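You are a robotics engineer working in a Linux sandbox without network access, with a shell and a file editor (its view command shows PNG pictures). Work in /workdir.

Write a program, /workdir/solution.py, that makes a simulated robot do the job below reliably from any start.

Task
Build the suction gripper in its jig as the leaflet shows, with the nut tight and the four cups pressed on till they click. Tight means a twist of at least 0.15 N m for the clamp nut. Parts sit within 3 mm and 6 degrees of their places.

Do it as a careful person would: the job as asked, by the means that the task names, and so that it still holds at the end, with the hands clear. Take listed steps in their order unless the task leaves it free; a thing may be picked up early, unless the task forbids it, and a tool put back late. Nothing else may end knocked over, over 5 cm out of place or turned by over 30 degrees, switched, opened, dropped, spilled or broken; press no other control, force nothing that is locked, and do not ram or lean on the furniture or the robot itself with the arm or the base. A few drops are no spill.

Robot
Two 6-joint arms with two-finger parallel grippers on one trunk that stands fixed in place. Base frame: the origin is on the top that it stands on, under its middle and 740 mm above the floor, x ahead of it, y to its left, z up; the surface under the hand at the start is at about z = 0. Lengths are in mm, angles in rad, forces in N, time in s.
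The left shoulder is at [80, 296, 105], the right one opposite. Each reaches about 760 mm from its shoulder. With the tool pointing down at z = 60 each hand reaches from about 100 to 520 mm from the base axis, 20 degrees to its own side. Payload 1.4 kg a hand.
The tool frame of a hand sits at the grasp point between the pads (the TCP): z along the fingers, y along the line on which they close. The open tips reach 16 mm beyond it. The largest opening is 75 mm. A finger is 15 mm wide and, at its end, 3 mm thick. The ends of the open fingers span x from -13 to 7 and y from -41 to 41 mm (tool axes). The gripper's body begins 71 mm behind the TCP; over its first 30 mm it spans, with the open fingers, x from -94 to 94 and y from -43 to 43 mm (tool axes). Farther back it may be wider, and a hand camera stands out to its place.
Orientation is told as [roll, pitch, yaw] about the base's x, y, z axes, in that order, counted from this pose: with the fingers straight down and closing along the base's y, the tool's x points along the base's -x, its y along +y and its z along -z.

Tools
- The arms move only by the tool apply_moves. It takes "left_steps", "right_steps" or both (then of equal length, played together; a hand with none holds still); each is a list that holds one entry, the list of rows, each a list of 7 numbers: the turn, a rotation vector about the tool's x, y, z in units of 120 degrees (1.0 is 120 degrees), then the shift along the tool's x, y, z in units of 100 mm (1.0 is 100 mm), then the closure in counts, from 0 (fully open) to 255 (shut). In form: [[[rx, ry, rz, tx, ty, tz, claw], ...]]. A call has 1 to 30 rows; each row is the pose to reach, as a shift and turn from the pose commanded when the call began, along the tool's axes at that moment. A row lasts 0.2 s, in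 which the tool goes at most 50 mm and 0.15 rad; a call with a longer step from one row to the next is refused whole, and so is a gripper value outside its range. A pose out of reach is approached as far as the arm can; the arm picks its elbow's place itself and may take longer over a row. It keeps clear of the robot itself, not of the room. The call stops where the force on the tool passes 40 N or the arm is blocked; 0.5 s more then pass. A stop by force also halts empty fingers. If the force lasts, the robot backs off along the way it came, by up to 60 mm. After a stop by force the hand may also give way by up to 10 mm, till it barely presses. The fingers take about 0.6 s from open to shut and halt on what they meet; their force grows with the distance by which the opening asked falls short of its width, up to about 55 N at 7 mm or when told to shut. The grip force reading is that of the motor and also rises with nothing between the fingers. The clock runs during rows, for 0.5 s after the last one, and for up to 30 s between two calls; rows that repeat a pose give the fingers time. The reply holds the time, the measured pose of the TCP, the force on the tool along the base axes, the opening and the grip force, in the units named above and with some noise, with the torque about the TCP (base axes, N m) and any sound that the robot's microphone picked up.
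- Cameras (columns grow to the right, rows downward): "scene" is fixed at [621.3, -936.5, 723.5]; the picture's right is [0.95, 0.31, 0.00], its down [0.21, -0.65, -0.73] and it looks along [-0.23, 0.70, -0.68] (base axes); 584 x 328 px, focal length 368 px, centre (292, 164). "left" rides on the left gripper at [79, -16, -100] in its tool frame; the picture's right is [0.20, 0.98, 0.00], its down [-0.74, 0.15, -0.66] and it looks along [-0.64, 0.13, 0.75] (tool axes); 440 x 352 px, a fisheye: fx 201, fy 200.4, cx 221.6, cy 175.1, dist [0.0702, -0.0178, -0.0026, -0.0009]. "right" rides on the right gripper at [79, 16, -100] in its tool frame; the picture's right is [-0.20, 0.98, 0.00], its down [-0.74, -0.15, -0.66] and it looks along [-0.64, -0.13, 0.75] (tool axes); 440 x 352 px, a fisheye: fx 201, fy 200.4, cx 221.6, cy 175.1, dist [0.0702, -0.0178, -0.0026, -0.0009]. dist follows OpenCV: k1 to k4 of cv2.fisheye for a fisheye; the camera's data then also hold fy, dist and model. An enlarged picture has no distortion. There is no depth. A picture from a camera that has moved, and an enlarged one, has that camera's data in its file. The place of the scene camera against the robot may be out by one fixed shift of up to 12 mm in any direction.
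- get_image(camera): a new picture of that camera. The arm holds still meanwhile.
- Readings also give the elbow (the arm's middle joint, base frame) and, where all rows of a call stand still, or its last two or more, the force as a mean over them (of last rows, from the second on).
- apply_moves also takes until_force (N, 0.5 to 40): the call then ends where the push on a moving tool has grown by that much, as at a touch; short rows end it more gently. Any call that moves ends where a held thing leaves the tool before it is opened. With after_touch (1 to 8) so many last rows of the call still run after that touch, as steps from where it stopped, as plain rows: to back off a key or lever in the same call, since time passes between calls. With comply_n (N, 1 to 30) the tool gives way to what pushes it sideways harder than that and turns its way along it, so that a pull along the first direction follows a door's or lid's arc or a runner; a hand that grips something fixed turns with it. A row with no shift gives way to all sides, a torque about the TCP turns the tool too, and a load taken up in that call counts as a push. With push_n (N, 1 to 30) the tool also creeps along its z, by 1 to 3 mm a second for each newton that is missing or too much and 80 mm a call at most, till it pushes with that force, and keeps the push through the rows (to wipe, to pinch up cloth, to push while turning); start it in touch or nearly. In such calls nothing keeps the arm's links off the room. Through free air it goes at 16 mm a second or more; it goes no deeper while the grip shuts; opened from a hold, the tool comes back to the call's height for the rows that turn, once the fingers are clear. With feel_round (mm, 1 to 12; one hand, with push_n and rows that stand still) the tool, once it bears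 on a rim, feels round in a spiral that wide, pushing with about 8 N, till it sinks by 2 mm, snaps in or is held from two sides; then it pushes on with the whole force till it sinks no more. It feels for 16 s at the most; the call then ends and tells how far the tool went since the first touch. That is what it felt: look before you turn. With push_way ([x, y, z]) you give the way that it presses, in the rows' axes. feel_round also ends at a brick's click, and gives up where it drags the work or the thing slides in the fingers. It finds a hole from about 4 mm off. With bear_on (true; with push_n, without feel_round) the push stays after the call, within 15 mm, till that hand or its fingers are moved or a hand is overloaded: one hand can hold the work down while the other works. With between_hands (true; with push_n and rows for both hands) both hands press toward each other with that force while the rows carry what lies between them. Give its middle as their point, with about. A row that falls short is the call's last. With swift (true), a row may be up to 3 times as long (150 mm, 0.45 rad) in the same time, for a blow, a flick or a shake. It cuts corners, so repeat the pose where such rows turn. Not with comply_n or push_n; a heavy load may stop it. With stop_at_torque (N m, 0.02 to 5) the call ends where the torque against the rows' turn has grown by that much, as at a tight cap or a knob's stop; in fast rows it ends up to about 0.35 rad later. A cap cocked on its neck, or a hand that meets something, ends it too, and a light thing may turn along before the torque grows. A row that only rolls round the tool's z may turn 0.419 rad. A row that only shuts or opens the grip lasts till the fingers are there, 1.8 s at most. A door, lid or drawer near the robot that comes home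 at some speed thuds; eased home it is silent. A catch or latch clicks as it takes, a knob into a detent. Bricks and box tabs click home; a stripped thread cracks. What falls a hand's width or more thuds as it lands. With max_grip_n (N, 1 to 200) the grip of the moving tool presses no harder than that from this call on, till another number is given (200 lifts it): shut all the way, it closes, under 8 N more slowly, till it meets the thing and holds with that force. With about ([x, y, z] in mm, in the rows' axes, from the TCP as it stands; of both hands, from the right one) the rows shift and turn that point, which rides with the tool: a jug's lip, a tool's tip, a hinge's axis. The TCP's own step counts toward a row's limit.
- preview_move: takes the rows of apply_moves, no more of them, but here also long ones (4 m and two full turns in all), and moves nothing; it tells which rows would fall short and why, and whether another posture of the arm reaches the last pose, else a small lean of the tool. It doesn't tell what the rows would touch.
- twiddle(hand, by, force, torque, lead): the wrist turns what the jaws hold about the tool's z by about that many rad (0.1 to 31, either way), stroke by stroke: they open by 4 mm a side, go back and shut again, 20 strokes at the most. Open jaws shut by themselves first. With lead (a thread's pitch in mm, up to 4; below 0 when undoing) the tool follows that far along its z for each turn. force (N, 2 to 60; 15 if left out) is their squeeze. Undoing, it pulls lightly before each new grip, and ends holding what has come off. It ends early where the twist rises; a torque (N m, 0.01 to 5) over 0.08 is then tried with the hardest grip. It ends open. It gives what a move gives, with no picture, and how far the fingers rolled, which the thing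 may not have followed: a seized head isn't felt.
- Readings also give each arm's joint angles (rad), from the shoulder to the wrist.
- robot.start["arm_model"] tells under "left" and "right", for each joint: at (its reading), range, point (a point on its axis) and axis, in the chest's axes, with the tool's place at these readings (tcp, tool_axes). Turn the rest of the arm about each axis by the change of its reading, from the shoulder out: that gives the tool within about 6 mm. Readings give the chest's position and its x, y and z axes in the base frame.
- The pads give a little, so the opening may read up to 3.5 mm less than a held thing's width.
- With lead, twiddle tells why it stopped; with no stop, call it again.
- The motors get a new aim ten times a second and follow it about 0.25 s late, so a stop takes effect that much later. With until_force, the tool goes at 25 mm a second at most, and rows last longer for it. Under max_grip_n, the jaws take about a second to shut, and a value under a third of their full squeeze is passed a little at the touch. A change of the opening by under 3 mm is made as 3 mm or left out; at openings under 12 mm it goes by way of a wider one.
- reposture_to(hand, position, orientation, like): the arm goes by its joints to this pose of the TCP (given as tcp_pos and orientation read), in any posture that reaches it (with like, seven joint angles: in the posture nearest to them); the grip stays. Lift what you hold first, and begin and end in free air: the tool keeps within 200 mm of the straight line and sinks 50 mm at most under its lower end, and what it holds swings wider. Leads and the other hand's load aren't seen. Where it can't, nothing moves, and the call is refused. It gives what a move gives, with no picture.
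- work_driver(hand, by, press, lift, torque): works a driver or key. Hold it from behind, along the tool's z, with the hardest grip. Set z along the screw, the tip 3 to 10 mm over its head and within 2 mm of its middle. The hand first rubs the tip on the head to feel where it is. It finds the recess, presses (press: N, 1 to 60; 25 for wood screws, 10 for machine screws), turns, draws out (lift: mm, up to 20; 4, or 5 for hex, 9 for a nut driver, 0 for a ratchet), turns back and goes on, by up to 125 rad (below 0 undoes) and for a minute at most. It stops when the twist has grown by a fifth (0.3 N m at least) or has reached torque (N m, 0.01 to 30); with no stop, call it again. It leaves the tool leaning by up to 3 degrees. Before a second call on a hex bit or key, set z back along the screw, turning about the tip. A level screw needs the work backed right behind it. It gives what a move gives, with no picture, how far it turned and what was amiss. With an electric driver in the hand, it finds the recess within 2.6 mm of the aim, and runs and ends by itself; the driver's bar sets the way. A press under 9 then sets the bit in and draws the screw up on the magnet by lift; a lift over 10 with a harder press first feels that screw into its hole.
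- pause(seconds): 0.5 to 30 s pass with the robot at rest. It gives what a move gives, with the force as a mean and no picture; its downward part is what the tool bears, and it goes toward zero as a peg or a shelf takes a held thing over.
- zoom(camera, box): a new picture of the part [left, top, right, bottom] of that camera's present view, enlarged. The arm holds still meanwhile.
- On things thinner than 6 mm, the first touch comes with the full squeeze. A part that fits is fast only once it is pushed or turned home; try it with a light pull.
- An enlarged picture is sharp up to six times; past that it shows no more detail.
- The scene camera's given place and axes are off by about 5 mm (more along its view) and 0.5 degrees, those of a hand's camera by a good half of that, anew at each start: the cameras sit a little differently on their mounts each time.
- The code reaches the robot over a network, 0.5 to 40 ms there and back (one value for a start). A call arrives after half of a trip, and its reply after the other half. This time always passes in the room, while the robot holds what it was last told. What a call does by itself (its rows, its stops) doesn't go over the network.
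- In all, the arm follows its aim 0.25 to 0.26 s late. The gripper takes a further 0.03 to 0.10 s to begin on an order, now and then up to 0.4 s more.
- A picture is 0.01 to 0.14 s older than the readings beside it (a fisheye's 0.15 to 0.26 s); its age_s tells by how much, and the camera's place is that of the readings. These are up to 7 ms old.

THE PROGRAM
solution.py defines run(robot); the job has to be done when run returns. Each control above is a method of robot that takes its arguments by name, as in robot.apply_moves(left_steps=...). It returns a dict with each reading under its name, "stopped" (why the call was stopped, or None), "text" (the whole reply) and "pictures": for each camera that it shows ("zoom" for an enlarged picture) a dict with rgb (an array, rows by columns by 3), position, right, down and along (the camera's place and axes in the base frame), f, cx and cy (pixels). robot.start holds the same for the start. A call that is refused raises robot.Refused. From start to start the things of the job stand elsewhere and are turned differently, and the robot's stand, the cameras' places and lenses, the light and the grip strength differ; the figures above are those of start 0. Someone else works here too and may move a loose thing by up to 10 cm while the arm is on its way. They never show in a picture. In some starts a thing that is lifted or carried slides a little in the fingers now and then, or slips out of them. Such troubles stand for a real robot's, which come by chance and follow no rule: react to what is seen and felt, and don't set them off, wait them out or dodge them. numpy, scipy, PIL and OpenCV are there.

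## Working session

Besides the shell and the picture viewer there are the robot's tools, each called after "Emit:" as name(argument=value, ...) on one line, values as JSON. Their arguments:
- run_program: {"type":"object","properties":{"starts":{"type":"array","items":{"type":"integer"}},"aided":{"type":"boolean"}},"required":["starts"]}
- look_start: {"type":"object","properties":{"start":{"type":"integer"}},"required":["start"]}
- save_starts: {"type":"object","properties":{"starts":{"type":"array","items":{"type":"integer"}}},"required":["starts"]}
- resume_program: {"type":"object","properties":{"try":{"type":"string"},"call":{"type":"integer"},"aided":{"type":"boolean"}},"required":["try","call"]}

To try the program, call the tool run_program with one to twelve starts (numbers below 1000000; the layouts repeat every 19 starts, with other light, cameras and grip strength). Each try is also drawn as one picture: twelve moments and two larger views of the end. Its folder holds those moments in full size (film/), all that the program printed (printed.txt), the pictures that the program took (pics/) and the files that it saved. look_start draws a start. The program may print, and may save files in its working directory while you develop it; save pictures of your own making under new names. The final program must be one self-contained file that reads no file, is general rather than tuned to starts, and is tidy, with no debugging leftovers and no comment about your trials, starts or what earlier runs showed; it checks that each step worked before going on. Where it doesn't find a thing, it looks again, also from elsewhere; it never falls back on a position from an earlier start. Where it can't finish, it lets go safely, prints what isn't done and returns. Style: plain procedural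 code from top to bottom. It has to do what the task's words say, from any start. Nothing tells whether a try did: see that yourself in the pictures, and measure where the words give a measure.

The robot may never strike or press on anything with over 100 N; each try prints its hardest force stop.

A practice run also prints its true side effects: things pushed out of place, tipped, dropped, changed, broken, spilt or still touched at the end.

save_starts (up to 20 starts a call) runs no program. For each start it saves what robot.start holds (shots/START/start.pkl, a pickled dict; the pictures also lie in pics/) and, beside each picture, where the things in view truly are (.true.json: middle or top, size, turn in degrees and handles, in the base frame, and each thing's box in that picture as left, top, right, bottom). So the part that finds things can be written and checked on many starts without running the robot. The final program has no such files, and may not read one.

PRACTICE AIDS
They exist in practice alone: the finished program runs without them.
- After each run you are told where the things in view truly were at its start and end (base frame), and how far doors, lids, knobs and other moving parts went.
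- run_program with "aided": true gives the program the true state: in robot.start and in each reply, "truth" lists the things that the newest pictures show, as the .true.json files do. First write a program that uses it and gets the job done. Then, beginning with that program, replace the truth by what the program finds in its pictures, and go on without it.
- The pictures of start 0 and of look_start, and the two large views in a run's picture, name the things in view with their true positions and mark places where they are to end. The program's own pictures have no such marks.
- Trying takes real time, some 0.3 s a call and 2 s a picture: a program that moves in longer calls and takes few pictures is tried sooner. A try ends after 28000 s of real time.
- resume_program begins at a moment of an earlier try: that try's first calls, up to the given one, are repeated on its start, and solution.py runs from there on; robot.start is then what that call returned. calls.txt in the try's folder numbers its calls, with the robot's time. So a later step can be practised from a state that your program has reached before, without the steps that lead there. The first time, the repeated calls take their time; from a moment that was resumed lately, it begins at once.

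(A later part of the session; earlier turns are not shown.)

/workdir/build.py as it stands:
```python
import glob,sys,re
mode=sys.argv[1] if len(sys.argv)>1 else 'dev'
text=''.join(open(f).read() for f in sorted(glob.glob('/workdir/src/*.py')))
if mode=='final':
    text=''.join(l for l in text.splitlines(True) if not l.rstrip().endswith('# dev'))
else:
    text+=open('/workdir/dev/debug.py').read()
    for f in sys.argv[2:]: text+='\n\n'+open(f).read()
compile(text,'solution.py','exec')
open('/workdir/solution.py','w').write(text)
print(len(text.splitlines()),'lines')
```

```bash
cd /workdir && cat src/40_arm.py
```

```text
# ---------------------------------------------------- where the hands truly are
# The readings are off by a turn in each joint, the sag of the shoulder, and the seats of the arm and the gripper.

SAG = 1.8e-5  # rad for each mm of reach
DOUBT = np.r_[[0.06] * 6, 0.5, 20, 20, 6, 0.008, 0.008, 0.02, [8] * 3, [0.01] * 3]
SHOULDER = np.array([0, 1, 0, 0, 0, 0])


def note(reply):
    """Takes in the readings and sounds of a reply."""
    for hand, side in zip(HANDS, (-1, 1)):
        read = np.eye(4)
        read[:3, :3] = Rotation.from_euler("xyz", reply[hand + "_orientation"]).as_matrix()
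        read = shift(reply[hand + "_tcp_pos"]) @ read @ DOWN
        q = (np.delete(reply[hand + "_joint angles"], 2) - [0, 0, 0, 0, np.pi / 2, 0]) * [side, 1, 1, 1, side, side]
        rough, weight = forward(hand, q), np.array([20] * 3 + [3000] * 3)
        miss = np.r_[read[:3, 3] - rough[:3, 3], vector(read @ inv(rough))[3:]] * weight
        J = jacobian(hand, q) * weight[:, None]
        S[hand].update(q=q + np.linalg.solve(J.T @ J + 1e6 * np.eye(6), J.T @ miss), gap=reply[hand + "_finger_gap"],
                       force=np.array(reply[hand + "_wrist_force"]), torque=np.array(reply[hand + "_ft_torque"]))
    S["heard"] += " ".join(line for line in reply["text"].splitlines() if not re.match(r"(left|right)(_| joints)|chest |t:", line))
    S["t"] = reply["t"]  # dev
    return reply


def reach_of(q):
    """How far out the wrist is; the shoulder's load grows with it."""
    return LINKS[1][2] * np.sin(q[..., 1:2]) + LINKS[2][2] * np.sin(q[..., 1:2] + q[..., 2:3] - 0.24)


def true_frames(hand, q=None):
    arm = S[hand]
    q = (arm["q"] if q is None else q) + arm["offsets"]
    frames = [arm["stand"] @ F for F in link_frames(hand, q + arm["sag"] * reach_of(q))]
    return frames[:5] + [frames[5] @ arm["mount"]]


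def tool_at(hand, q=None):
    """The true pose of the tool, now or at other angles."""
    return true_frames(hand, q)[5]


def angles_for(hand, T):
    arm = S[hand]
    q = inverse(hand, inv(arm["stand"]) @ T @ inv(arm["mount"]))
    return q - arm["sag"] * reach_of(q) - arm["offsets"]


def adopt(hand, errors):
    arm = S[hand]
    arm.update(errors=errors, offsets=errors[:6], sag=SAG * (1 + errors[6]) * SHOULDER,
               stand=shift(arm["base"]) @ motion(errors[7:13]) @ shift(-arm["base"]),
               mount=arm["told lens"] @ motion(errors[13:]) @ inv(arm["lens"]))


def learn_errors(hand):
    """Fits an arm's errors to its sightings of the jig, and to the heights at which it saw parts stand."""
    arm = S[hand]
    q, seen, weights = (np.array([s[key] for s in arm["sightings"]]) for key in ("q", "seen", "weight"))
    levels = np.reshape(arm["levels"], (-1, 9))

    def misses(errors):
        adopt(hand, errors)
        off = inv(S["jig"]["pose"]) @ tool_at(hand, q) @ arm["lens"] @ seen
        off = np.c_[off[:, :3, 3], Rotation.from_matrix(off[:, :3, :3]).as_rotvec()]
        up = (tool_at(hand, levels[:, :6]) @ arm["lens"])[:, 2]
        heights = np.sum(up[:, :3] * levels[:, 6:], 1) + up[:, 3]
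        return np.r_[np.einsum("nij,ni->nj", weights, off).ravel(), heights / 0.8, errors / DOUBT]

    adopt(hand, least_squares(misses, arm["errors"], x_scale=DOUBT, loss="soft_l1", f_scale=2, max_nfev=25).x)
    S["rms"] = misses(arm["errors"])[:-19].std()  # dev


# ------------------------------------------------------------ keeping clear

FOOT_ZONE = [drum(38, 0, 170), hull(-44, 44, -116, 116, -50, 62, 38), hull(-50, 50, -81, 81, 0, 82, 49)]
MAST_ZONE = [drum(58, -50, 53), drum(25, 0, 100), drum(26, 0, 900, MAST)]
FOREARM = np.array([(0, 0, z, 38) for z in range(-245, 1, 49)] + [(60, 0, -245, 46), (55, 0, -205, 42)], float)


def arm_hulls(hand, q=None):
    F = true_frames(hand, q)
    foot = S[hand]["stand"] @ shift(*S[hand]["base"][:2])
    return [drum(48, 0, 150, foot), hull(-40, 40, -105, 105, 0, 4, frame=foot), drum(42, -264, 45, F[1]),
            hull(-40, 105, -42, 42, -285, -165, frame=F[2]), drum(38, -245, 40, F[2]), drum(50, -74, 45, F[3]),
            drum(40, -200, -100, F[5] @ shift(-44)), hull(-94, 10, -70, 70, -101, -42, frame=F[5]),
            hull(-45, 7, -55, 55, -42, 16, frame=F[5]), hull(0, 95, -30, 30, -135, -85, frame=F[5])]


def gripper_balls(hand, gap):
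    """The gripper as balls (x, y, z, radius) in the tool's axes; those of the fingers are mere points."""
    cuts, balls = np.array(FINGER_CUTS[::-1]), []
    for z in (16, 13.5, 8, 1, -6, -13, -22, -32, -42):
        back, front, recess, thick = (np.interp(z, cuts[:, 0], cuts[:, k]) for k in range(1, 5))
        balls += [(x, side * (gap / 2 + y), z, 0) for x in np.linspace(back, front, 2 + int((front - back) / 14))
                  for y in (recess, thick) for side in (1, -1)]
    for x in np.linspace(-83, -1, 5):
        balls += [(x, y, -55, 14) for y in np.linspace(-1, 1, 5) * (gap / 2 + 19)]
        balls += [(x, y, -82, 20) for y in (-27, 0, 27)]
    camera = S[hand]["lens"][:3, 3]
    balls += [(*(camera + (camera - [-10, 0, -135]) * -k / 5), 13) for k in range(1, 5)]
    return np.array(balls + [(*(camera + [4, 0, -5]), 18), (-44, 0, -125, 40), (-44, 0, -175, 46), (-44, 0, -235, 52)])


def load_balls(kind, grip):
    """A held part as balls in the tool's axes."""
    balls = []
    for T, half, rounding in KINDS[kind]["hulls"]:
        radius = min(half)
        lines = [np.linspace(radius - h, h - radius, 1 + int(np.ceil(2 * (h - radius) / max(radius, 8)))) for h in half]
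        balls += [(*centre, radius) for centre in moved(grip @ T, np.stack(np.meshgrid(*lines), -1).reshape(-1, 3))]
    return np.array(balls)


def hulls_of(thing):
    return [(thing["pose"] @ T, half, rounding) for T, half, rounding in KINDS[thing["kind"]]["hulls"]]


def thing_hulls(but=()):
    return [one for thing in S["things"] if thing["state"] != "held" and not any(thing is b for b in but) for one in hulls_of(thing)]


def all_hulls(but=()):
    """The hulls of all that stands on the table, the arms' feet included."""
    return thing_hulls(but) + arm_hulls("left")[:2] + arm_hulls("right")[:2]


def other_of(hand):
    return HANDS[1 - HANDS.index(hand)]


def obstacles(hand, but=()):
    """The hulls of all that a hand has to keep clear of on its way."""
    other = arm_hulls(other_of(hand))
    return thing_hulls(but) + other[:2] + [(T, half + 15, r + 15) for T, half, r in other[2:]] + arm_hulls(hand)[:2]


def surroundings(hand, but=()):
    """The hulls round a hand at work, the robot's own zone apart; the other arm is taken as parked out of the way."""
    return thing_hulls([*but, *things("mast")]) + [drum(62, 120, 460, shift(*S[other_of(hand)]["base"][:2]))]


def distances(points, one_hull):
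    T, half, rounding = one_hull
    d = np.abs((points - T[:3, 3]) @ T[:3, :3]) - half + [rounding, rounding, 0]
    flat = np.hypot(np.maximum(d[..., 0], 0), np.maximum(d[..., 1], 0)) + np.minimum(np.maximum(d[..., 0], d[..., 1]), 0) - rounding
    return np.hypot(np.maximum(flat, 0), np.maximum(d[..., 2], 0)) + np.minimum(np.maximum(flat, d[..., 2]), 0)


def clearance(tools, balls, hulls, most=30.0):
    """For each tool pose, how far its balls stay from the hulls (up to most), and from the table."""
    if len(tools) > 1500:
        return np.hstack([clearance(some, balls, hulls, most) for some in np.array_split(tools, 1 + len(tools) // 1000)])
    points = balls[:, :3] @ tools[:, :3, :3].transpose(0, 2, 1) + tools[:, None, :3, 3]
    middle = np.array([-10, 0, -70])
    middles, extent = tools[:, :3, :3] @ middle + tools[:, :3, 3], (norm(balls[:, :3] - middle) + balls[:, 3]).max()
    lowest, room = (points[..., 2] - balls[:, 3]).min(1), np.full(len(tools), most)
    for one in hulls:
        top = one[0][2, 3] + np.abs(one[0][2, :3]) @ one[1]
        near = np.flatnonzero((distances(middles, one) < extent + room) & (lowest < top + room))
        room[near] = np.minimum(room[near], (distances(points[near], one) - balls[:, 3]).min(1, initial=most))
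    return room, lowest


def own_room(hand, q, gap):
    """For each set of angles, how far the arm stays outside the zone that the robot keeps free round its own body."""
    F, balls = link_frames(hand, q), gripper_balls(hand, gap)
    balls[balls[:, 0] > 25, 3] -= 7  # the robot allows for less of the camera
    feet = [(shift(*S[side]["base"][:2]) @ T, half, rounding) for side in HANDS for T, half, rounding in FOOT_ZONE]
    return np.minimum.reduce([clearance(F[5], balls, feet + MAST_ZONE)[0], clearance(F[2], FOREARM, MAST_ZONE)[0] - 8,
                              clearance(inv(F[1]) @ F[5], balls, [drum(72, -264, 45)])[0]])


def balls_now(hand, gap=None):
    arm = S[hand]
    balls = gripper_balls(hand, max(arm["gap"], gap or 0))
    return np.vstack([balls, load_balls(arm["load"]["kind"], arm["grip"])]) if arm["load"] else balls


def spaced(hand, corners, mm, rad):
    """Joint angles along straight legs between corners, with steps of the tool no longer than given."""
    path = [corners[0]]
    for a, b in zip(corners, corners[1:]):
        T = forward(hand, np.linspace(a, b, 5))
        cosine = (np.einsum("nij,nij->n", T[1:, :3, :3], T[:-1, :3, :3]) - 1) / 2
        steps = 4 * max(norm(np.diff(T[:, :3, 3], axis=0)).max() / mm, np.arccos(np.clip(cosine, -1, 1)).max() / rad)
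        path += list(np.linspace(a, b, 1 + int(np.ceil(max(steps, np.abs(b - a).max() / (1.2 * rad), 1))))[1:])


def way_to(hand, goal, gap=None):
    """Corners of a way through the joints' angles that rises over the small things and keeps clear of the rest."""
    start, balls, hulls = S[hand]["q"], balls_now(hand, gap), obstacles(hand)
    others = hulls[:-2]

    def is_clear(corners):
        path = spaced(hand, corners, 12, 0.08)
        tools = tool_at(hand, path)
        room, lowest = clearance(tools, balls, hulls)
        gone = np.r_[0, np.cumsum(norm(np.diff(tools[:, :3, 3], axis=0)))]
        aside = [norm(tools[:, :2, 3] - tools[end, :2, 3]) for end in (0, -1)]
        wanted = np.minimum.reduce([room[0] - 2 + 0.1 * gone, room[-1] - 2 + 0.1 * (gone[-1] - gone), np.full(len(path), 22)])
        height = np.minimum.reduce([lowest[0] - 4 + 0.5 * aside[0], lowest[-1] - 4 + 0.5 * aside[1], np.full(len(path), 92)])
        if (room < wanted).any() or (lowest < height).any():
            return False
        own = np.minimum(own_room(hand, path, max(S[hand]["gap"], gap or 0)), clearance(true_frames(hand, path)[2], FOREARM, others)[0])
        return own.min() >= min(own[0] - 1, own[-1] - 1, 3)

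    def lifted(q, lift, fold):
        return np.clip(q + np.array([0, -lift - fold, fold, 0, 0, 0]), Q_LOW, Q_HIGH)

    ways = [[start, goal]]
    for lift, fold in itertools.product((0.08, 0.16, 0.3, 0.5), (0, 0.3, 0.7)):
        a, b = lifted(start, lift, fold), lifted(goal, lift, fold)
        ways += [[start, a, goal], [start, b, goal], [start, a, b, goal]]
    ways.sort(key=lambda way: np.abs(np.diff(way, axis=0) * [1, 1.5, 1.2, 0.6, 0.5, 0.5]).max(1).sum() + 0.05 * len(way))
    came = S[hand]["way"][::-1]
    ways += [[start, *came[:k], goal] for k in range(2, len(came) + 1)]
    for spread in np.linspace(0, 1, 400):
        a, b = (lifted(q + S["dice"].normal(0, spread * np.array([0.1, 0, 0.2, 0.2, 0.3, 1])), *S["dice"].uniform([0.05, -0.3], [0.5, 0.8]))
                for q in (start, goal))
        middle = np.clip((a + b) / 2 + S["dice"].normal([0, -0.2, 0, 0, 0, 0], [0.4, 0.3, 0.4, 0.3, 0.3, 0.6]), Q_LOW, Q_HIGH)
        ways += [[start, a, goal], [start, b, goal], [start, a, middle, b, goal]]
    return next((way for way in ways if is_clear(np.array(way))), None)


# ------------------------------------------------------------------- moving

STIFFNESS = np.array([80, 80, 80, 10, 10, 10]) * 1000  # N mm for each rad
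FRICTION = np.array([[9, 0, 14, 20, 17, 14], [9, 0, 20, 23, 17, 14]]) / 1000


def lag(q, way):
    """How far friction holds each joint behind its order, going forward (1) or back (-1)."""
    load = np.maximum(reach_of(q), 180) * SHOULDER / 1e6
    return way * np.where(way > 0, FRICTION[0] + 65 * load, FRICTION[1] + 90 * load)


def claw_for(gap):
    return int(np.clip(round(255 * (1 - gap / 75)), 0, 255))


def reset_aim(hand):
    """Orders the arm to where it is, so that its commanded pose is known again."""
    arm = S[hand]
    T = forward(hand, arm["q"])
    angles = Rotation.from_matrix((T @ DOWN)[:3, :3]).as_euler("xyz")
    arm["aim"] = arm["q"]
    with contextlib.suppress(S["robot"].Refused):  # an arm that has stopped short of its own body is ordered there already
        note(S["robot"].reposture_to(hand=hand, position=T[:3, 3].tolist(), orientation=angles.tolist()))


def send(hand, orders, gap=None, **options):
    """Plays joint orders as rows; gap is the opening asked. Returns False where a call was cut short."""
    arm = S[hand]
    if gap is not None:
        arm["claw"] = claw_for(gap)
    orders = spaced(hand, [arm["aim"], *np.clip(orders, Q_LOW - 0.03, Q_HIGH + 0.03)], 46, 0.14)[1:]
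    for rows in np.array_split(orders, -(-len(orders) // 30)):
        steps = [vector(step) for step in inv(forward(hand, arm["aim"])) @ forward(hand, rows)]
        steps = [[*(v[3:] / np.radians(120)), *(v[:3] / 100), arm["claw"]] for v in steps]
        before = len(S["heard"])
        reply = note(S["robot"].apply_moves(**{hand + "_steps": [steps]}, **options))
        arm["aim"] = rows[-1]
        data("send", hand, rows, arm["q"], arm["force"], arm["gap"])  # dev
        if re.sub(r"stops so far: \d+(, the hardest at \d+ N)?", "", S["heard"][before:]).strip(): log("HEARD", S["heard"][before:])  # dev
        if "commanded pose is now the measured one" in S["heard"][before:]:
            arm["aim"] = arm["q"]
            return False
        if reply["stopped"] or re.search("short|out of reach", S["heard"][before:]) or np.abs(arm["q"] - arm["aim"]).max() > 0.07:
            log("RESYNC", reply["stopped"], (arm["q"] - arm["aim"]) * 1000)  # dev
            reset_aim(hand)
            return False
    return True


def follow(hand, path, gap=None, lead=0.0, **options):
    """Moves along a path of joint angles, leading each joint by its friction, and comes to rest at the end."""
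    led = path[1:] + lag(path[1:], np.tanh(np.diff(path, axis=0) * max(len(path) - 1, 1) / 0.004))
    done = send(hand, np.array([*led, led[-1], path[-1]]) + lead, gap, **options)
    if not options and np.abs(S[hand]["q"] - path[-1]).max() > 0.022:
        note(S["robot"].pause(seconds=0.6))  # a stretched arm may still be on its way
    return done


def travel(hand, goal, gap=None):
    """Goes to joint angles by a clear way. Returns whether it got there."""
    way = way_to(hand, goal, gap)
    if way is None: log("no way", hand, S[hand]["q"], goal)  # dev
    S[hand]["way"] = way or S[hand]["way"]
    return way is not None and follow(hand, spaced(hand, way, 38, 0.115), gap)


def glide(hand, T, gap=None, step=15.0):
    """Goes to a tool pose in a straight line, as nearly as the joints allow."""
    now = tool_at(hand)
    way = vector(inv(now) @ T)
    count = int(np.ceil(max(norm(way[:3]) / step, norm(way[3:]) / 0.08, 1)))
    path = angles_for(hand, np.array([between(now, T, k / count) for k in range(1, count + 1)]))
    path = np.clip(path[~np.isnan(path).any(1)], Q_LOW - 0.02, Q_HIGH + 0.02)
    return len(path) > 0 and follow(hand, np.vstack([S[hand]["q"], path]), gap)


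def lowered(hand, q, depth):
    """The angles at which the shoulder alone has lowered the tool by depth."""
    return q - depth * SHOULDER / jacobian(hand, q)[2, 1]


def sink(hand, depth):
    """Lowers the tool by the shoulder alone, so that no other joint slips."""
    q = S[hand]["q"]
    path = np.linspace(q, lowered(hand, q, depth), 2 + int(abs(depth) / 3))[1:]
    led = path + lag(path, SHOULDER * np.sign(depth))
    return send(hand, [*led, led[-1], path[-1]])


def sink_to(hand, height):
    """Brings the tool down to a height, making up for what friction holds back."""
    extra = 0.0
    for attempt in range(3):
        depth = tool_at(hand)[2, 3] - height
        if depth > 1.2 or (depth < -1.5 and not attempt):
            sink(hand, depth + extra)
            extra += max(tool_at(hand)[2, 3] - height, 0)


def bearing(hand, point, force, twist=0.0):
    """How far the orders have to lead the joints for a point of the tool to press with a force and twist (N mm)."""
    J = jacobian(hand, S[hand]["q"])
    torque = np.cross(tool_at(hand)[:3, :3] @ point, force) + [0, 0, twist]
    return np.r_[force, torque] @ J / STIFFNESS


def wiggle(hand, point, push, side, twist=0.0):
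    """Presses a point of the tool down while a side force goes round, which shakes a part down a chamfer."""
    q, angles = S[hand]["q"], np.arange(16) * np.pi / 4
    down = q + lag(q, SHOULDER) + bearing(hand, point, [0, 0, -push])
    rows = [down + bearing(hand, point, [side * np.cos(a), side * np.sin(a), 0], twist * np.sin(1.5 * a)) for a in angles]
    return send(hand, [down, *rows, down, down])


def miss_of(hand, T, points):
    """How far points of the tool will be from their places at T, once it has sunk to that height."""
    drop = tool_at(hand)[2, 3] - T[2, 3]
    then = tool_at(hand, lowered(hand, S[hand]["q"], drop))
    return max(norm(moved(then, points) - moved(T, points)).max(), 25 * norm(vector(inv(then) @ T)[3:]))


def settle(hand, T, height, tolerance, points, rounds=5):
    """Brings the tool to where it has only to sink by height to be at T. Returns how far it will miss.

    It makes the same short descent again and again and corrects its aim each time.
    All joints turn in that descent, so none sticks, and it ends nearly alike each time.
    """
    arm, goal = S[hand], angles_for(hand, T)
    if np.isnan(goal).any():
        return np.inf
    goal, run = lowered(hand, goal, -height), np.array([0.016, 0.03, 0.016, 0, 0, 0.025])
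    J = jacobian(hand, goal)[:2]
    run[3:5] = np.clip(np.linalg.lstsq(J[:, 3:5], -J @ run, rcond=None)[0], -0.05, 0.05)
    trace = []  # dev
    for attempt in range(rounds):
        end = goal + arm["bias"]
        back, ramp = end - run + lag(end, -np.sign(run)), np.linspace(end - run, end, 6) + lag(end, np.sign(run))
        send(hand, [(arm["q"] + 2 * back) / 3, back, *ramp, ramp[-1], end])
        arm["bias"] = np.clip(arm["bias"] + (goal - arm["q"]) * max(0.8 - 0.2 * attempt, 0.45), -0.02, 0.02)
        trace.append(round(float(miss_of(hand, T, points)), 1))  # dev
        if miss_of(hand, T, points) < tolerance * (1 + 0.15 * attempt):
            break
    log("   settle", trace, arm["bias"] * 1000)  # dev
    return miss_of(hand, T, points)


def backing(tools):
    """The way in which a tool leaves a part, for each mm of height: straight up, or along its fingers if it is tipped backward."""
    return np.where(tools[..., 2, :1] > 0.05, tools[..., :3, 2] / tools[..., 2, 2:3], [0, 0, 1])


def backed(tools, height):
    poses = tools.copy()
    poses[..., :3, 3] += height * backing(tools)
    return poses


def above(hand, T, height, gap):
    """A tool pose this much over T; where the arm can't be there, it is tipped or shifted a little."""
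    outward, poses = turn(2, np.arctan2(*(T[:2, 3] - S[hand]["base"][:2])[::-1])), []
    for tip, out in ((0, 0), (0.1, 0), (0, -10), (0, 10), (0.2, 0), (0, -25), (0, 25), (0.3, 0), (0, -45), (0, 45), (0.2, 30), (0.45, 0)):
        P = shift(out * outward[:3, 0]) @ backed(T, height)
        P[:3, :3] = (outward @ turn(1, -tip) @ inv(outward) @ T)[:3, :3]
        poses.append(P)
    q = angles_for(hand, np.array(poses))
    able = in_range(q) * (1 + (own_room(hand, np.nan_to_num(q), gap) > 0))
    return poses[able.argmax()]
```

```bash
cd /workdir && python3 build.py dev && cat dev/sum.sh dev/f.sh && cat dev/t_perch.py && cat dev/t_perchfit.py
```

```text
2490 lines
#!/bin/bash
# sum.sh run [n]: notable lines of every start of a run
for d in /workdir/runs/$1_*; do echo "== $(basename $d) $(tail -1 $d/log.txt | awk '{print $1"s real",$2"s"}') $(tail -1 $d/printed.txt | cut -c1-100)"
grep -h "INSPECT\|UNLOAD\|FORGET\|HEARD\|RESYNC\|no way\|NOT HELD\|anchor\|to \[\|LOST\|RETRY\|NOT THERE\|raked" $d/log.txt | grep -v "heard: snap\|torque grew" | sed 's/  */ /g; s/^ //' | cut -d' ' -f3- | cut -c1-140 | uniq -f1 | head -${2:-8}; done
f () 
{ 
    awk -v a=$2 -v b=$3 '{n=substr($3,2)+0} n>=a&&n<=b' runs/${R}_start$1/log.txt | grep -v "checkpoint\|relocate\| loose \| jig \|stock" | sed 's/  */ /g; s/\[ /[/g; s/^ //' | cut -d' ' -f3- | cut -c1-${4:-150}
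}
g () 
{ 
    awk -v a=$2 -v b=$3 '{n=substr($3,2)+0} n>=a&&n<=b' runs/${R}_start$1/log.txt | grep "$4" | sed 's/  */ /g; s/\[ /[/g; s/^ //' | cut -d' ' -f3- | cut -c1-${5:-110}
}
real_fit_in, real_seats = fit_in, seats
def seats():
    return real_seats()[:9]
def fit_in(hand, seat):
    arm = S[hand]; kind = arm["load"]["kind"]; step = len(things(state="built"))
    rng = S.setdefault("rng", np.random.default_rng(int(abs(S["jig"]["pose"][0, 3]) * 1000)))
    order = S.setdefault("drops", [k for k in (0, 2, 4, 5, 6, 7, 8) if rng.random() < 0.6])
    if step not in order:
        return real_fit_in(hand, seat)
    order.remove(step)
    for _ in range(300):
        a = rng.uniform(0, 2 * np.pi); d = np.array([np.cos(a), np.sin(a)]); d = d / np.abs(d / [120, 82]).max() + d * rng.normal(-5, 22)
        xy = moved(S["jig"]["pose"], [*d, 0])
        T = shift(xy[0], xy[1], rng.uniform(130, 170)) @ motion([0, 0, 0, *rng.normal(0, 0.12, 2), 0]) @ turn(2, rng.uniform(0, 6.3)) @ inv(arm["grip"])
        if effort(hand, T, 75, surroundings(hand)) < 4 and go_to(hand, angles_for(hand, T)):
            break
    log("DROP", kind, (tool_at(hand) @ arm["grip"])[:3, 3], d)
    set_gap(hand, wide_gap(kind)); set_gap(hand, 0)
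    return False
exec(open('/workdir/dev/lib.py').read())
from multiprocessing import Pool
CASES=[('049_start229','hub',(275,-125,45)),('049_start241','hub',(334,-252,45)),('049_start236','hub',(298,-46,32)),('049_start227','ejector',(299,-207,36)),('049_start230','short arm',(239,-230,28)),('049_start233','hub',(477,-60,34))]
def cases():
    out=[]
    for run,kind,mid in CASES:
        L=open(f'/workdir/runs/{run}/log.txt').read().splitlines(); i=max(k for k,l in enumerate(L) if 'DROP' in l); n=0
        for l in L[i:]:
            m=re.search(r'#(\d+) +close-up '+kind,l)
            if m and n<5:
                p=moment(run,int(m[1])); uv=pixels(p,np.array(mid,float))
                if inside(p,uv,90) and sampled(open_view(p,[b for b in bodies(S['working']) if b[0][0]['colour'][0]==45]),uv[None])[0]>.5: out.append((run,int(m[1]),kind,mid)); n+=1
    return out
def one(c):
    global log
    run,call,kind,mid=c; Ls=[]; log=lambda *a: Ls.append(a)
    p=moment(run,call); S['things']=[t for t in S['things'] if not(t['kind']==kind and t['state']=='loose')]; hid=bodies(S['working']); t=time.time()
    T=shift(at_height(p,np.array(p['size'])/2.,30)-KINDS[kind]['middle'])
    hulls=[o for o in all_hulls() if distances(T[:3,3],o)<KINDS[kind]['size']+70]
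    P,share,count=fit_perched(p,kind,T,hid,hulls); best=max(Ls,key=lambda a:a[3]*a[4])
    return '%s #%d %s err %.0f share %.2f n %d lean %.0f px %.1f %.0fs | best %s'%(run[-3:],call,kind,norm(moved(P,KINDS[kind]['middle'])-mid),share,count,np.degrees(lean_of(P)),scale_at(p,mid),time.time()-t,' '.join(str(np.round(a,2 if np.ndim(a)==0 else 0)) for a in best[2:])),overlay(p,[(KINDS[kind]['shape'],P)],hid)
if __name__=='__main__':
    R=Pool(2).map(one,cases(),1)
    for r in R: print(r[0])
    sheet([r[1] for r in R],7,180)
```

Emit:
run_program(starts=[252,253,254,255,256,258,259,260])

```text
start 252: the program ran to its end; ended at 1352 s after 699 calls; force stops 0; side effects: none; picture: runs/050_start252/film.png
truly, at the start (base frame, mm): square hub middle [242.0, -79.0, 35.0], turned 36.0 degrees; long arm middle [228.0, 193.0, 8.0], turned -24.0 degrees; short arm middle [573.0, -230.0, 11.0], turned 48.0 degrees; vacuum ejector middle [539.0, -520.0, 11.0], turned -144.0 degrees; cup stem middle [61.0, 64.0, 36.0], turned 33.0 degrees; coil spring middle [343.0, 46.0, 12.0], turned 31.0 degrees; cup stem middle [18.0, 110.0, 36.0], turned 72.0 degrees; coil spring middle [181.0, -290.0, 12.0], turned -92.0 degrees; coil spring middle [202.0, -35.0, 12.0], turned -102.0 degrees; cup stem middle [261.0, 21.0, 36.0], turned 95.0 degrees; coil spring middle [394.0, -14.0, 12.0], turned 159.0 degrees; clamp nut middle [554.0, -306.0, 9.0], turned 96.0 degrees; suction cup middle [460.0, -85.0, 16.0], turned 9.0 degrees; suction cup middle [437.0, -462.0, 16.0], turned 148.0 degrees; suction cup middle [681.0, -374.0, 16.0], turned 67.0 degrees; suction cup middle [304.0, -432.0, 16.0], turned -34.0 degrees
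truly, at the end (base frame, mm): square hub middle [364.0, -202.0, 45.0], turned 44.0 degrees; long arm middle [364.0, -202.0, 40.0], turned 135.0 degrees; short arm middle [364.0, -202.0, 43.0], turned 135.0 degrees; vacuum ejector middle [367.0, -205.0, 59.0], turned -45.0 degrees; cup stem middle [406.0, -159.0, 46.0], turned -27.0 degrees; coil spring middle [321.0, -244.0, 60.0], turned 1.0 degrees; cup stem middle [322.0, -244.0, 46.0], turned -19.0 degrees; coil spring middle [431.0, -269.0, 60.0], turned -54.0 degrees; cup stem middle [431.0, -269.0, 46.0], turned -130.0 degrees; coil spring middle [406.0, -159.0, 60.0], turned -152.0 degrees; cup stem middle [297.0, -134.0, 46.0], turned 65.0 degrees; coil spring middle [296.0, -134.0, 60.0], turned 146.0 degrees; clamp nut middle [364.0, -202.0, 79.0], turned 34.0 degrees; suction cup middle [297.0, -134.0, 88.0], turned 8.0 degrees; suction cup middle [406.0, -159.0, 88.0], turned -168.0 degrees; suction cup middle [322.0, -244.0, 88.0], turned 82.0 degrees
The gripper is built.

start 253: the program ran to its end; ended at 1314 s after 678 calls; force stops 0; side effects: none; picture: runs/050_start253/film.png
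truly, at the start (base frame, mm): square hub middle [169.0, 78.0, 35.0], turned 24.0 degrees; long arm middle [361.0, 92.0, 8.0], turned 125.0 degrees; short arm middle [505.0, -227.0, 11.0], turned 136.0 degrees; vacuum ejector middle [446.0, -379.0, 11.0], turned -16.0 degrees; cup stem middle [466.0, -13.0, 36.0], turned -134.0 degrees; coil spring middle [251.0, 76.0, 12.0], turned -173.0 degrees; cup stem middle [214.0, -62.0, 36.0], turned -13.0 degrees; cup stem middle [279.0, 229.0, 36.0], turned -150.0 degrees; coil spring middle [186.0, 144.0, 12.0], turned 74.0 degrees; cup stem middle [74.0, 132.0, 36.0], turned 45.0 degrees; coil spring middle [93.0, 11.0, 12.0], turned -92.0 degrees; clamp nut middle [285.0, -252.0, 9.0], turned -107.0 degrees; suction cup middle [768.0, -376.0, 16.0], turned -152.0 degrees; suction cup middle [608.0, -268.0, 16.0], turned -31.0 degrees; suction cup middle [497.0, -312.0, 16.0], turned -43.0 degrees; suction cup middle [667.0, -342.0, 16.0], turned -51.0 degrees
truly, at the end (base frame, mm): square hub middle [364.0, -131.0, 45.0], turned -46.0 degrees; long arm middle [364.0, -131.0, 40.0], turned 135.0 degrees; short arm middle [364.0, -131.0, 43.0], turned 135.0 degrees; vacuum ejector middle [367.0, -134.0, 59.0], turned -45.0 degrees; cup stem middle [297.0, -64.0, 46.0], turned -120.0 degrees; coil spring middle [296.0, -64.0, 60.0], turned 167.0 degrees; cup stem middle [406.0, -88.0, 46.0], turned -44.0 degrees; coil spring middle [406.0, -88.0, 60.0], turned -89.0 degrees; cup stem middle [321.0, -173.0, 46.0], turned 178.0 degrees; coil spring middle [321.0, -173.0, 60.0], turned 38.0 degrees; cup stem middle [431.0, -198.0, 46.0], turned -30.0 degrees; coil spring middle [431.0, -198.0, 60.0], turned -131.0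 degrees; clamp nut middle [364.0, -131.0, 79.0], turned -48.0 degrees; suction cup middle [321.0, -173.0, 88.0], turned -121.0 degrees; suction cup middle [431.0, -198.0, 88.0], turned -31.0 degrees; suction cup middle [406.0, -88.0, 88.0], turned -13.0 degrees
The gripper is built.

start 254: the program ran to its end; ended at 1212 s after 650 calls; force stops 0; side effects: none; picture: runs/050_start254/film.png
truly, at the start (base frame, mm): square hub middle [265.0, 3.0, 35.0], turned -138.0 degrees; long arm middle [347.0, 30.0, 8.0], turned -44.0 degrees; short arm middle [583.0, -200.0, 11.0], turned -114.0 degrees; vacuum ejector middle [470.0, -363.0, 11.0], turned -35.0 degrees; coil spring middle [199.0, 152.0, 12.0], turned -23.0 degrees; cup stem middle [351.0, 83.0, 36.0], turned -66.0 degrees; coil spring middle [137.0, 74.0, 12.0], turned -7.0 degrees; cup stem middle [213.0, 73.0, 36.0], turned 90.0 degrees; coil spring middle [72.0, 132.0, 12.0], turned 66.0 degrees; cup stem middle [83.0, 20.0, 36.0], turned 157.0 degrees; coil spring middle [89.0, -96.0, 12.0], turned -141.0 degrees; clamp nut middle [501.0, -444.0, 9.0], turned 53.0 degrees; suction cup middle [415.0, -405.0, 16.0], turned 143.0 degrees; suction cup middle [610.0, -370.0, 16.0], turned 116.0 degrees; suction cup middle [461.0, -89.0, 16.0], turned -165.0 degrees; suction cup middle [553.0, -286.0, 16.0], turned -46.0 degrees
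truly, at the end (base frame, mm): square hub middle [364.0, -202.0, 45.0], turned -136.0 degrees; long arm middle [364.0, -202.0, 40.0], turned 135.0 degrees; short arm middle [364.0, -201.0, 43.0], turned -45.0 degrees; vacuum ejector middle [367.0, -205.0, 59.0], turned -45.0 degrees; cup stem middle [406.0, -159.0, 46.0], turned -128.0 degrees; coil spring middle [321.0, -244.0, 60.0], turned -80.0 degrees; cup stem middle [322.0, -244.0, 46.0], turned -96.0 degrees; coil spring middle [430.0, -269.0, 60.0], turned -86.0 degrees; cup stem middle [297.0, -134.0, 46.0], turned 60.0 degrees; cup stem middle [431.0, -269.0, 46.0], turned 56.0 degrees; coil spring middle [406.0, -159.0, 60.0], turned 169.0 degrees; clamp nut middle [364.0, -202.0, 79.0], turned 36.0 degrees; suction cup middle [406.0, -159.0, 88.0], turned 173.0 degrees; suction cup middle [322.0, -244.0, 88.0], turned 145.0 degrees; suction cup middle [431.0, -269.0, 88.0], turned 180.0 degrees; suction cup middle [297.0, -134.0, 88.0], turned 14.0 degrees
The gripper is built.

start 255: the program ran to its end; ended at 1292 s after 658 calls; force stops 0; side effects: none; picture: runs/050_start255/film.png
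truly, at the start (base frame, mm): square hub middle [112.0, 18.0, 35.0], turned -126.0 degrees; long arm middle [302.0, 68.0, 8.0], turned -25.0 degrees; short arm middle [602.0, -207.0, 11.0], turned -141.0 degrees; vacuum ejector middle [278.0, -434.0, 11.0], turned -86.0 degrees; cup stem middle [294.0, -43.0, 36.0], turned 82.0 degrees; coil spring middle [431.0, -57.0, 12.0], turned -155.0 degrees; cup stem middle [146.0, -114.0, 36.0], turned 66.0 degrees; coil spring middle [167.0, -18.0, 12.0], turned -104.0 degrees; cup stem middle [208.0, -234.0, 36.0], turned 162.0 degrees; coil spring middle [16.0, 72.0, 12.0], turned 46.0 degrees; cup stem middle [289.0, 234.0, 36.0], turned 176.0 degrees; coil spring middle [195.0, 34.0, 12.0], turned 9.0 degrees; clamp nut middle [526.0, -428.0, 9.0], turned 64.0 degrees; suction cup middle [493.0, -81.0, 16.0], turned 101.0 degrees; suction cup middle [473.0, -477.0, 16.0], turned 140.0 degrees; suction cup middle [494.0, -320.0, 16.0], turned -13.0 degrees
truly, at the end (base frame, mm): square hub middle [364.0, -202.0, 45.0], turned 134.0 degrees; long arm middle [364.0, -201.0, 40.0], turned -45.0 degrees; short arm middle [364.0, -201.0, 43.0], turned -45.0 degrees; vacuum ejector middle [367.0, -205.0, 59.0], turned -45.0 degrees; cup stem middle [297.0, -134.0, 46.0], turned 67.0 degrees; coil spring middle [321.0, -244.0, 60.0], turned -180.0 degrees; cup stem middle [431.0, -269.0, 46.0], turned 21.0 degrees; coil spring middle [406.0, -159.0, 60.0], turned -164.0 degrees; cup stem middle [406.0, -159.0, 46.0], turned -169.0 degrees; coil spring middle [296.0, -134.0, 60.0], turned -42.0 degrees; cup stem middle [322.0, -244.0, 46.0], turned 116.0 degrees; coil spring middle [431.0, -268.0, 60.0], turned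 -52.0 degrees; clamp nut middle [364.0, -202.0, 79.0], turned -131.0 degrees; suction cup middle [297.0, -134.0, 88.0], turned 116.0 degrees; suction cup middle [431.0, -269.0, 88.0], turned 170.0 degrees; suction cup middle [322.0, -244.0, 88.0], turned 52.0 degrees
The gripper is built.

start 256: the program ran to its end; ended at 1463 s after 726 calls; force stops 0; side effects: none; picture: runs/050_start256/film.png
truly, at the start (base frame, mm): square hub middle [261.0, 166.0, 35.0], turned 133.0 degrees; long arm middle [405.0, 81.0, 8.0], turned -43.0 degrees; short arm middle [612.0, -200.0, 11.0], turned 119.0 degrees; vacuum ejector middle [481.0, -397.0, 11.0], turned 111.0 degrees; cup stem middle [42.0, 144.0, 36.0], turned -57.0 degrees; coil spring middle [275.0, -35.0, 12.0], turned -155.0 degrees; cup stem middle [294.0, 84.0, 36.0], turned 118.0 degrees; coil spring middle [212.0, 126.0, 12.0], turned -81.0 degrees; cup stem middle [362.0, 15.0, 36.0], turned -62.0 degrees; coil spring middle [205.0, 14.0, 12.0], turned 140.0 degrees; cup stem middle [-27.0, 189.0, 36.0], turned -139.0 degrees; coil spring middle [214.0, -93.0, 12.0], turned 15.0 degrees; clamp nut middle [494.0, -303.0, 9.0], turned -39.0 degrees; suction cup middle [478.0, -58.0, 16.0], turned 136.0 degrees; suction cup middle [418.0, -488.0, 16.0], turned -67.0 degrees; suction cup middle [690.0, -521.0, 16.0], turned 125.0 degrees
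truly, at the end (base frame, mm): square hub middle [399.0, -166.0, 45.0], turned 44.0 degrees; long arm middle [399.0, -166.0, 40.0], turned -45.0 degrees; short arm middle [399.0, -166.0, 43.0], turned 135.0 degrees; vacuum ejector middle [403.0, -169.0, 59.0], turned -45.0 degrees; cup stem middle [466.0, -234.0, 46.0], turned 167.0 degrees; coil spring middle [466.0, -233.0, 60.0], turned 163.0 degrees; cup stem middle [332.0, -99.0, 46.0], turned 103.0 degrees; coil spring middle [356.0, -209.0, 60.0], turned -144.0 degrees; cup stem middle [442.0, -124.0, 46.0], turned -77.0 degrees; cup stem middle [357.0, -209.0, 46.0], turned 101.0 degrees; coil spring middle [441.0, -124.0, 60.0], turned -13.0 degrees; clamp nut middle [399.0, -166.0, 79.0], turned 22.0 degrees; suction cup middle [466.0, -234.0, 88.0], turned 106.0 degrees; suction cup middle [442.0, -124.0, 88.0], turned 36.0 degrees; suction cup middle [357.0, -209.0, 88.0], turned 154.0 degrees; suction cup middle [332.0, -99.0, 88.0], turned -17.0 degrees
The gripper is built.

start 258: the program ran to its end; ended at 1570 s after 835 calls; force stops 0; side effects: none; picture: runs/050_start258/film.png
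truly, at the start (base frame, mm): square hub middle [89.0, -151.0, 35.0], turned 159.0 degrees; long arm middle [374.0, -28.0, 8.0], turned -51.0 degrees; short arm middle [687.0, -168.0, 11.0], turned -49.0 degrees; vacuum ejector middle [653.0, -381.0, 11.0], turned 134.0 degrees; cup stem middle [245.0, -297.0, 36.0], turned 95.0 degrees; cup stem middle [73.0, 46.0, 36.0], turned 8.0 degrees; coil spring middle [187.0, 22.0, 12.0], turned 146.0 degrees; cup stem middle [297.0, -28.0, 36.0], turned 55.0 degrees; cup stem middle [230.0, -15.0, 36.0], turned 62.0 degrees; clamp nut middle [500.0, -372.0, 9.0], turned 59.0 degrees; suction cup middle [656.0, -508.0, 16.0], turned 2.0 degrees; suction cup middle [335.0, -363.0, 16.0], turned 160.0 degrees; suction cup middle [570.0, -176.0, 16.0], turned -9.0 degrees; suction cup middle [430.0, -509.0, 16.0], turned -121.0 degrees; assembly jig middle [364.0, -202.0, 12.0], turned -45.0 degrees; tennis ball middle [721.0, -278.0, 37.0], turned 155.0 degrees
truly, at the end (base frame, mm): square hub middle [364.0, -202.0, 45.0], turned 134.0 degrees; long arm middle [364.0, -202.0, 40.0], turned 135.0 degrees; short arm middle [364.0, -202.0, 43.0], turned -45.0 degrees; vacuum ejector middle [367.0, -205.0, 59.0], turned -45.0 degrees; cup stem middle [431.0, -269.0, 46.0], turned 125.0 degrees; coil spring middle [406.0, -160.0, 60.0], turned -13.0 degrees; coil spring middle [296.0, -135.0, 60.0], turned 111.0 degrees; cup stem middle [322.0, -244.0, 46.0], turned 25.0 degrees; coil spring middle [322.0, -245.0, 60.0], turned -115.0 degrees; cup stem middle [407.0, -160.0, 46.0], turned 32.0 degrees; coil spring middle [431.0, -269.0, 60.0], turned 26.0 degrees; clamp nut middle [364.0, -202.0, 79.0], turned 68.0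 degrees; suction cup middle [322.0, -244.0, 88.0], turned 31.0 degrees; suction cup middle [431.0, -269.0, 88.0], turned 160.0 degrees; suction cup middle [297.0, -135.0, 88.0], turned -9.0 degrees; suction cup middle [407.0, -160.0, 88.0], turned -61.0 degrees
The gripper is built.

start 259: the program ran to its end; ended at 1451 s after 717 calls; force stops 0; side effects: none; picture: runs/050_start259/film.png
truly, at the start (base frame, mm): square hub middle [382.0, 89.0, 35.0], turned 33.0 degrees; long arm middle [231.0, 105.0, 8.0], turned -31.0 degrees; short arm middle [590.0, -122.0, 11.0], turned 23.0 degrees; vacuum ejector middle [536.0, -311.0, 11.0], turned 154.0 degrees; cup stem middle [417.0, -3.0, 36.0], turned -96.0 degrees; coil spring middle [267.0, 170.0, 12.0], turned -85.0 degrees; cup stem middle [276.0, 265.0, 36.0], turned 6.0 degrees; cup stem middle [103.0, 33.0, 36.0], turned 56.0 degrees; coil spring middle [327.0, 256.0, 12.0], turned -71.0 degrees; cup stem middle [198.0, -62.0, 36.0], turned -10.0 degrees; clamp nut middle [693.0, -428.0, 9.0], turned -153.0 degrees; suction cup middle [608.0, -358.0, 16.0], turned 128.0 degrees; suction cup middle [636.0, -293.0, 16.0], turned 69.0 degrees; suction cup middle [744.0, -307.0, 16.0], turned 30.0 degrees; suction cup middle [462.0, -488.0, 16.0], turned 70.0 degrees; assembly jig middle [364.0, -131.0, 12.0], turned -45.0 degrees
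truly, at the end (base frame, mm): square hub middle [364.0, -131.0, 45.0], turned 44.0 degrees; long arm middle [364.0, -131.0, 40.0], turned 135.0 degrees; short arm middle [364.0, -131.0, 43.0], turned 135.0 degrees; vacuum ejector middle [367.0, -134.0, 59.0], turned -45.0 degrees; cup stem middle [297.0, -64.0, 46.0], turned -97.0 degrees; coil spring middle [296.0, -64.0, 60.0], turned -117.0 degrees; cup stem middle [322.0, -173.0, 46.0], turned -39.0 degrees; coil spring middle [406.0, -89.0, 60.0], turned -138.0 degrees; cup stem middle [431.0, -198.0, 46.0], turned -18.0 degrees; coil spring middle [322.0, -174.0, 60.0], turned 121.0 degrees; cup stem middle [406.0, -88.0, 46.0], turned -40.0 degrees; coil spring middle [431.0, -198.0, 60.0], turned 124.0 degrees; clamp nut middle [364.0, -131.0, 79.0], turned -97.0 degrees; suction cup middle [431.0, -198.0, 88.0], turned 158.0 degrees; suction cup middle [297.0, -64.0, 88.0], turned 114.0 degrees; suction cup middle [321.0, -173.0, 88.0], turned 45.0 degrees
The gripper is built.

start 260: the program ran to its end; ended at 1216 s after 633 calls; force stops 0; side effects: none; picture: runs/050_start260/film.png
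truly, at the start (base frame, mm): square hub middle [442.0, -67.0, 35.0], turned -25.0 degrees; long arm middle [280.0, -332.0, 8.0], turned 133.0 degrees; short arm middle [610.0, -298.0, 11.0], turned 134.0 degrees; vacuum ejector middle [413.0, -422.0, 11.0], turned -133.0 degrees; cup stem middle [370.0, 8.0, 36.0], turned 48.0 degrees; coil spring middle [478.0, -117.0, 12.0], turned 129.0 degrees; cup stem middle [211.0, 175.0, 36.0], turned 42.0 degrees; coil spring middle [321.0, 35.0, 12.0], turned 125.0 degrees; cup stem middle [303.0, -37.0, 36.0], turned -83.0 degrees; coil spring middle [106.0, -94.0, 12.0], turned -150.0 degrees; cup stem middle [248.0, 65.0, 36.0], turned 23.0 degrees; coil spring middle [381.0, -29.0, 12.0], turned -134.0 degrees; clamp nut middle [544.0, -576.0, 9.0], turned -125.0 degrees; suction cup middle [524.0, -164.0, 16.0], turned -170.0 degrees; suction cup middle [515.0, -460.0, 16.0], turned -57.0 degrees; suction cup middle [488.0, -387.0, 16.0], turned -3.0 degrees
truly, at the end (base frame, mm): square hub middle [364.0, -202.0, 45.0], turned -46.0 degrees; long arm middle [364.0, -202.0, 40.0], turned 135.0 degrees; short arm middle [364.0, -202.0, 43.0], turned 135.0 degrees; vacuum ejector middle [367.0, -205.0, 59.0], turned -45.0 degrees; cup stem middle [297.0, -134.0, 46.0], turned 18.0 degrees; coil spring middle [321.0, -244.0, 60.0], turned 115.0 degrees; cup stem middle [321.0, -244.0, 46.0], turned -18.0 degrees; coil spring middle [296.0, -134.0, 60.0], turned 108.0 degrees; cup stem middle [406.0, -159.0, 46.0], turned -113.0 degrees; coil spring middle [406.0, -159.0, 60.0], turned 140.0 degrees; cup stem middle [431.0, -269.0, 46.0], turned -35.0 degrees; coil spring middle [431.0, -269.0, 60.0], turned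 -170.0 degrees; clamp nut middle [364.0, -202.0, 79.0], turned -68.0 degrees; suction cup middle [297.0, -134.0, 88.0], turned -110.0 degrees; suction cup middle [321.0, -244.0, 88.0], turned -27.0 degrees; suction cup middle [406.0, -159.0, 88.0], turned 27.0 degrees
The gripper is built.
```

```bash
cd /workdir && bash dev/sum.sh 050 6; grep -c "PERCHED" runs/050_*/log.txt; grep -h "PERCHED\|perched?" runs/050_*/log.txt | cut -c1-120 | head -20
```

```text
== 050_start252 1644s real 1349s The gripper is built.
#214 plan long arm [249.78 183.15] left cost 7.4 tilt 0 to [191.29 107.84]
#303 RETRY short arm
#318 plan ejector [ 561.87 -531.16] right cost 7.9 tilt 35 to [268.3 35.27]
#644 plan cup [ 699.15 -386. ] right cost 4.9 tilt 45 to [ 430.57 -513.37]
== 050_start253 1599s real 1309s The gripper is built.
#621 plan cup [ 770.67 -368.46] right cost 11.6 tilt 58 to [342.82 85.28]
== 050_start254 1511s real 1207s The gripper is built.
#67 anchor [ -9.32 -20.61 0. 0. 0. 44.46] [ 359.52 -200.5 0. ]
#286 RETRY short arm
== 050_start255 1601s real 1288s The gripper is built.
#229 plan short arm [ 609.68 -199.37] right cost 8.3 tilt 35 to [ 362.47 -542.28]
#471 HEARD right hand out of reach, approached as far as the arm can: row 1 (row 1: the arm would meet the robot's body; short by 4.0 mm and
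#471 RESYNC None [ 0.12 -6.68 -0.16 -0.44 -0.21 0.1 ]
#473 HEARD right hand out of reach, approached as far as the arm can: row 2 (row 2: the arm would meet the robot's body; short by 6.0 mm and
#473 RESYNC None [ -1.12 -13.89 0.62 -0.46 -1.7 -1.01]
#475 HEARD right hand out of reach, approached as far as the arm can: row 2 (row 2: the arm would meet the robot's body; short by 5.0 mm and
== 050_start256 1775s real 1459s The gripper is built.
#669 plan cup [ 701.21 -514.25] right cost 5.3 tilt 52 to [366.27 84.81]
== 050_start258 1931s real 1566s The gripper is built.
#262 plan short arm [ 690.27 -173.65] right cost 8.0 tilt 45 to [268.77 151.93]
#321 plan ejector [ 659.72 -390.55] right cost 8.6 tilt 45 to [299.26 69.45]
#355 HEARD stopped in row 5 (right hand): the held thing left the tool; the commanded pose is now the measured one
#356 UNLOAD ejector 0.0
#357 FORGET ejector [337.81 23.08 176.22]
#782 plan cup [ 661.49 -519.28] right cost 5.1 tilt 50 to [202.54 151.68]
== 050_start259 1693s real 1446s The gripper is built.
#232 plan short arm [ 600.44 -108.42] left cost 11.6 tilt 48 to [ 304.99 -326.27]
#307 plan nut [ 704.62 -413.11] right cost 7.1 tilt 45 to [ 462.14 -388.41]
#448 plan spring [ 33.38 179.29] left cost 6.5 tilt 12 to [354.48 88.57]
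#524 plan spring [338.6 270.28] left cost 5.6 tilt 12 to [173.84 -51.14]
#665 plan cup [ 758.22 -291.74] right cost 7.8 tilt 58 to [196.65 148.8 ]
== 050_start260 1471s real 1210s The gripper is built.
#283 plan nut [ 545.76 -575.19] right cost 6.0 tilt 35 to [203.92 89.58]
runs/050_start252/log.txt:0
runs/050_start253/log.txt:0
runs/050_start254/log.txt:0
runs/050_start255/log.txt:0
runs/050_start256/log.txt:0
runs/050_start258/log.txt:0
runs/050_start259/log.txt:0
runs/050_start260/log.txt:0
```

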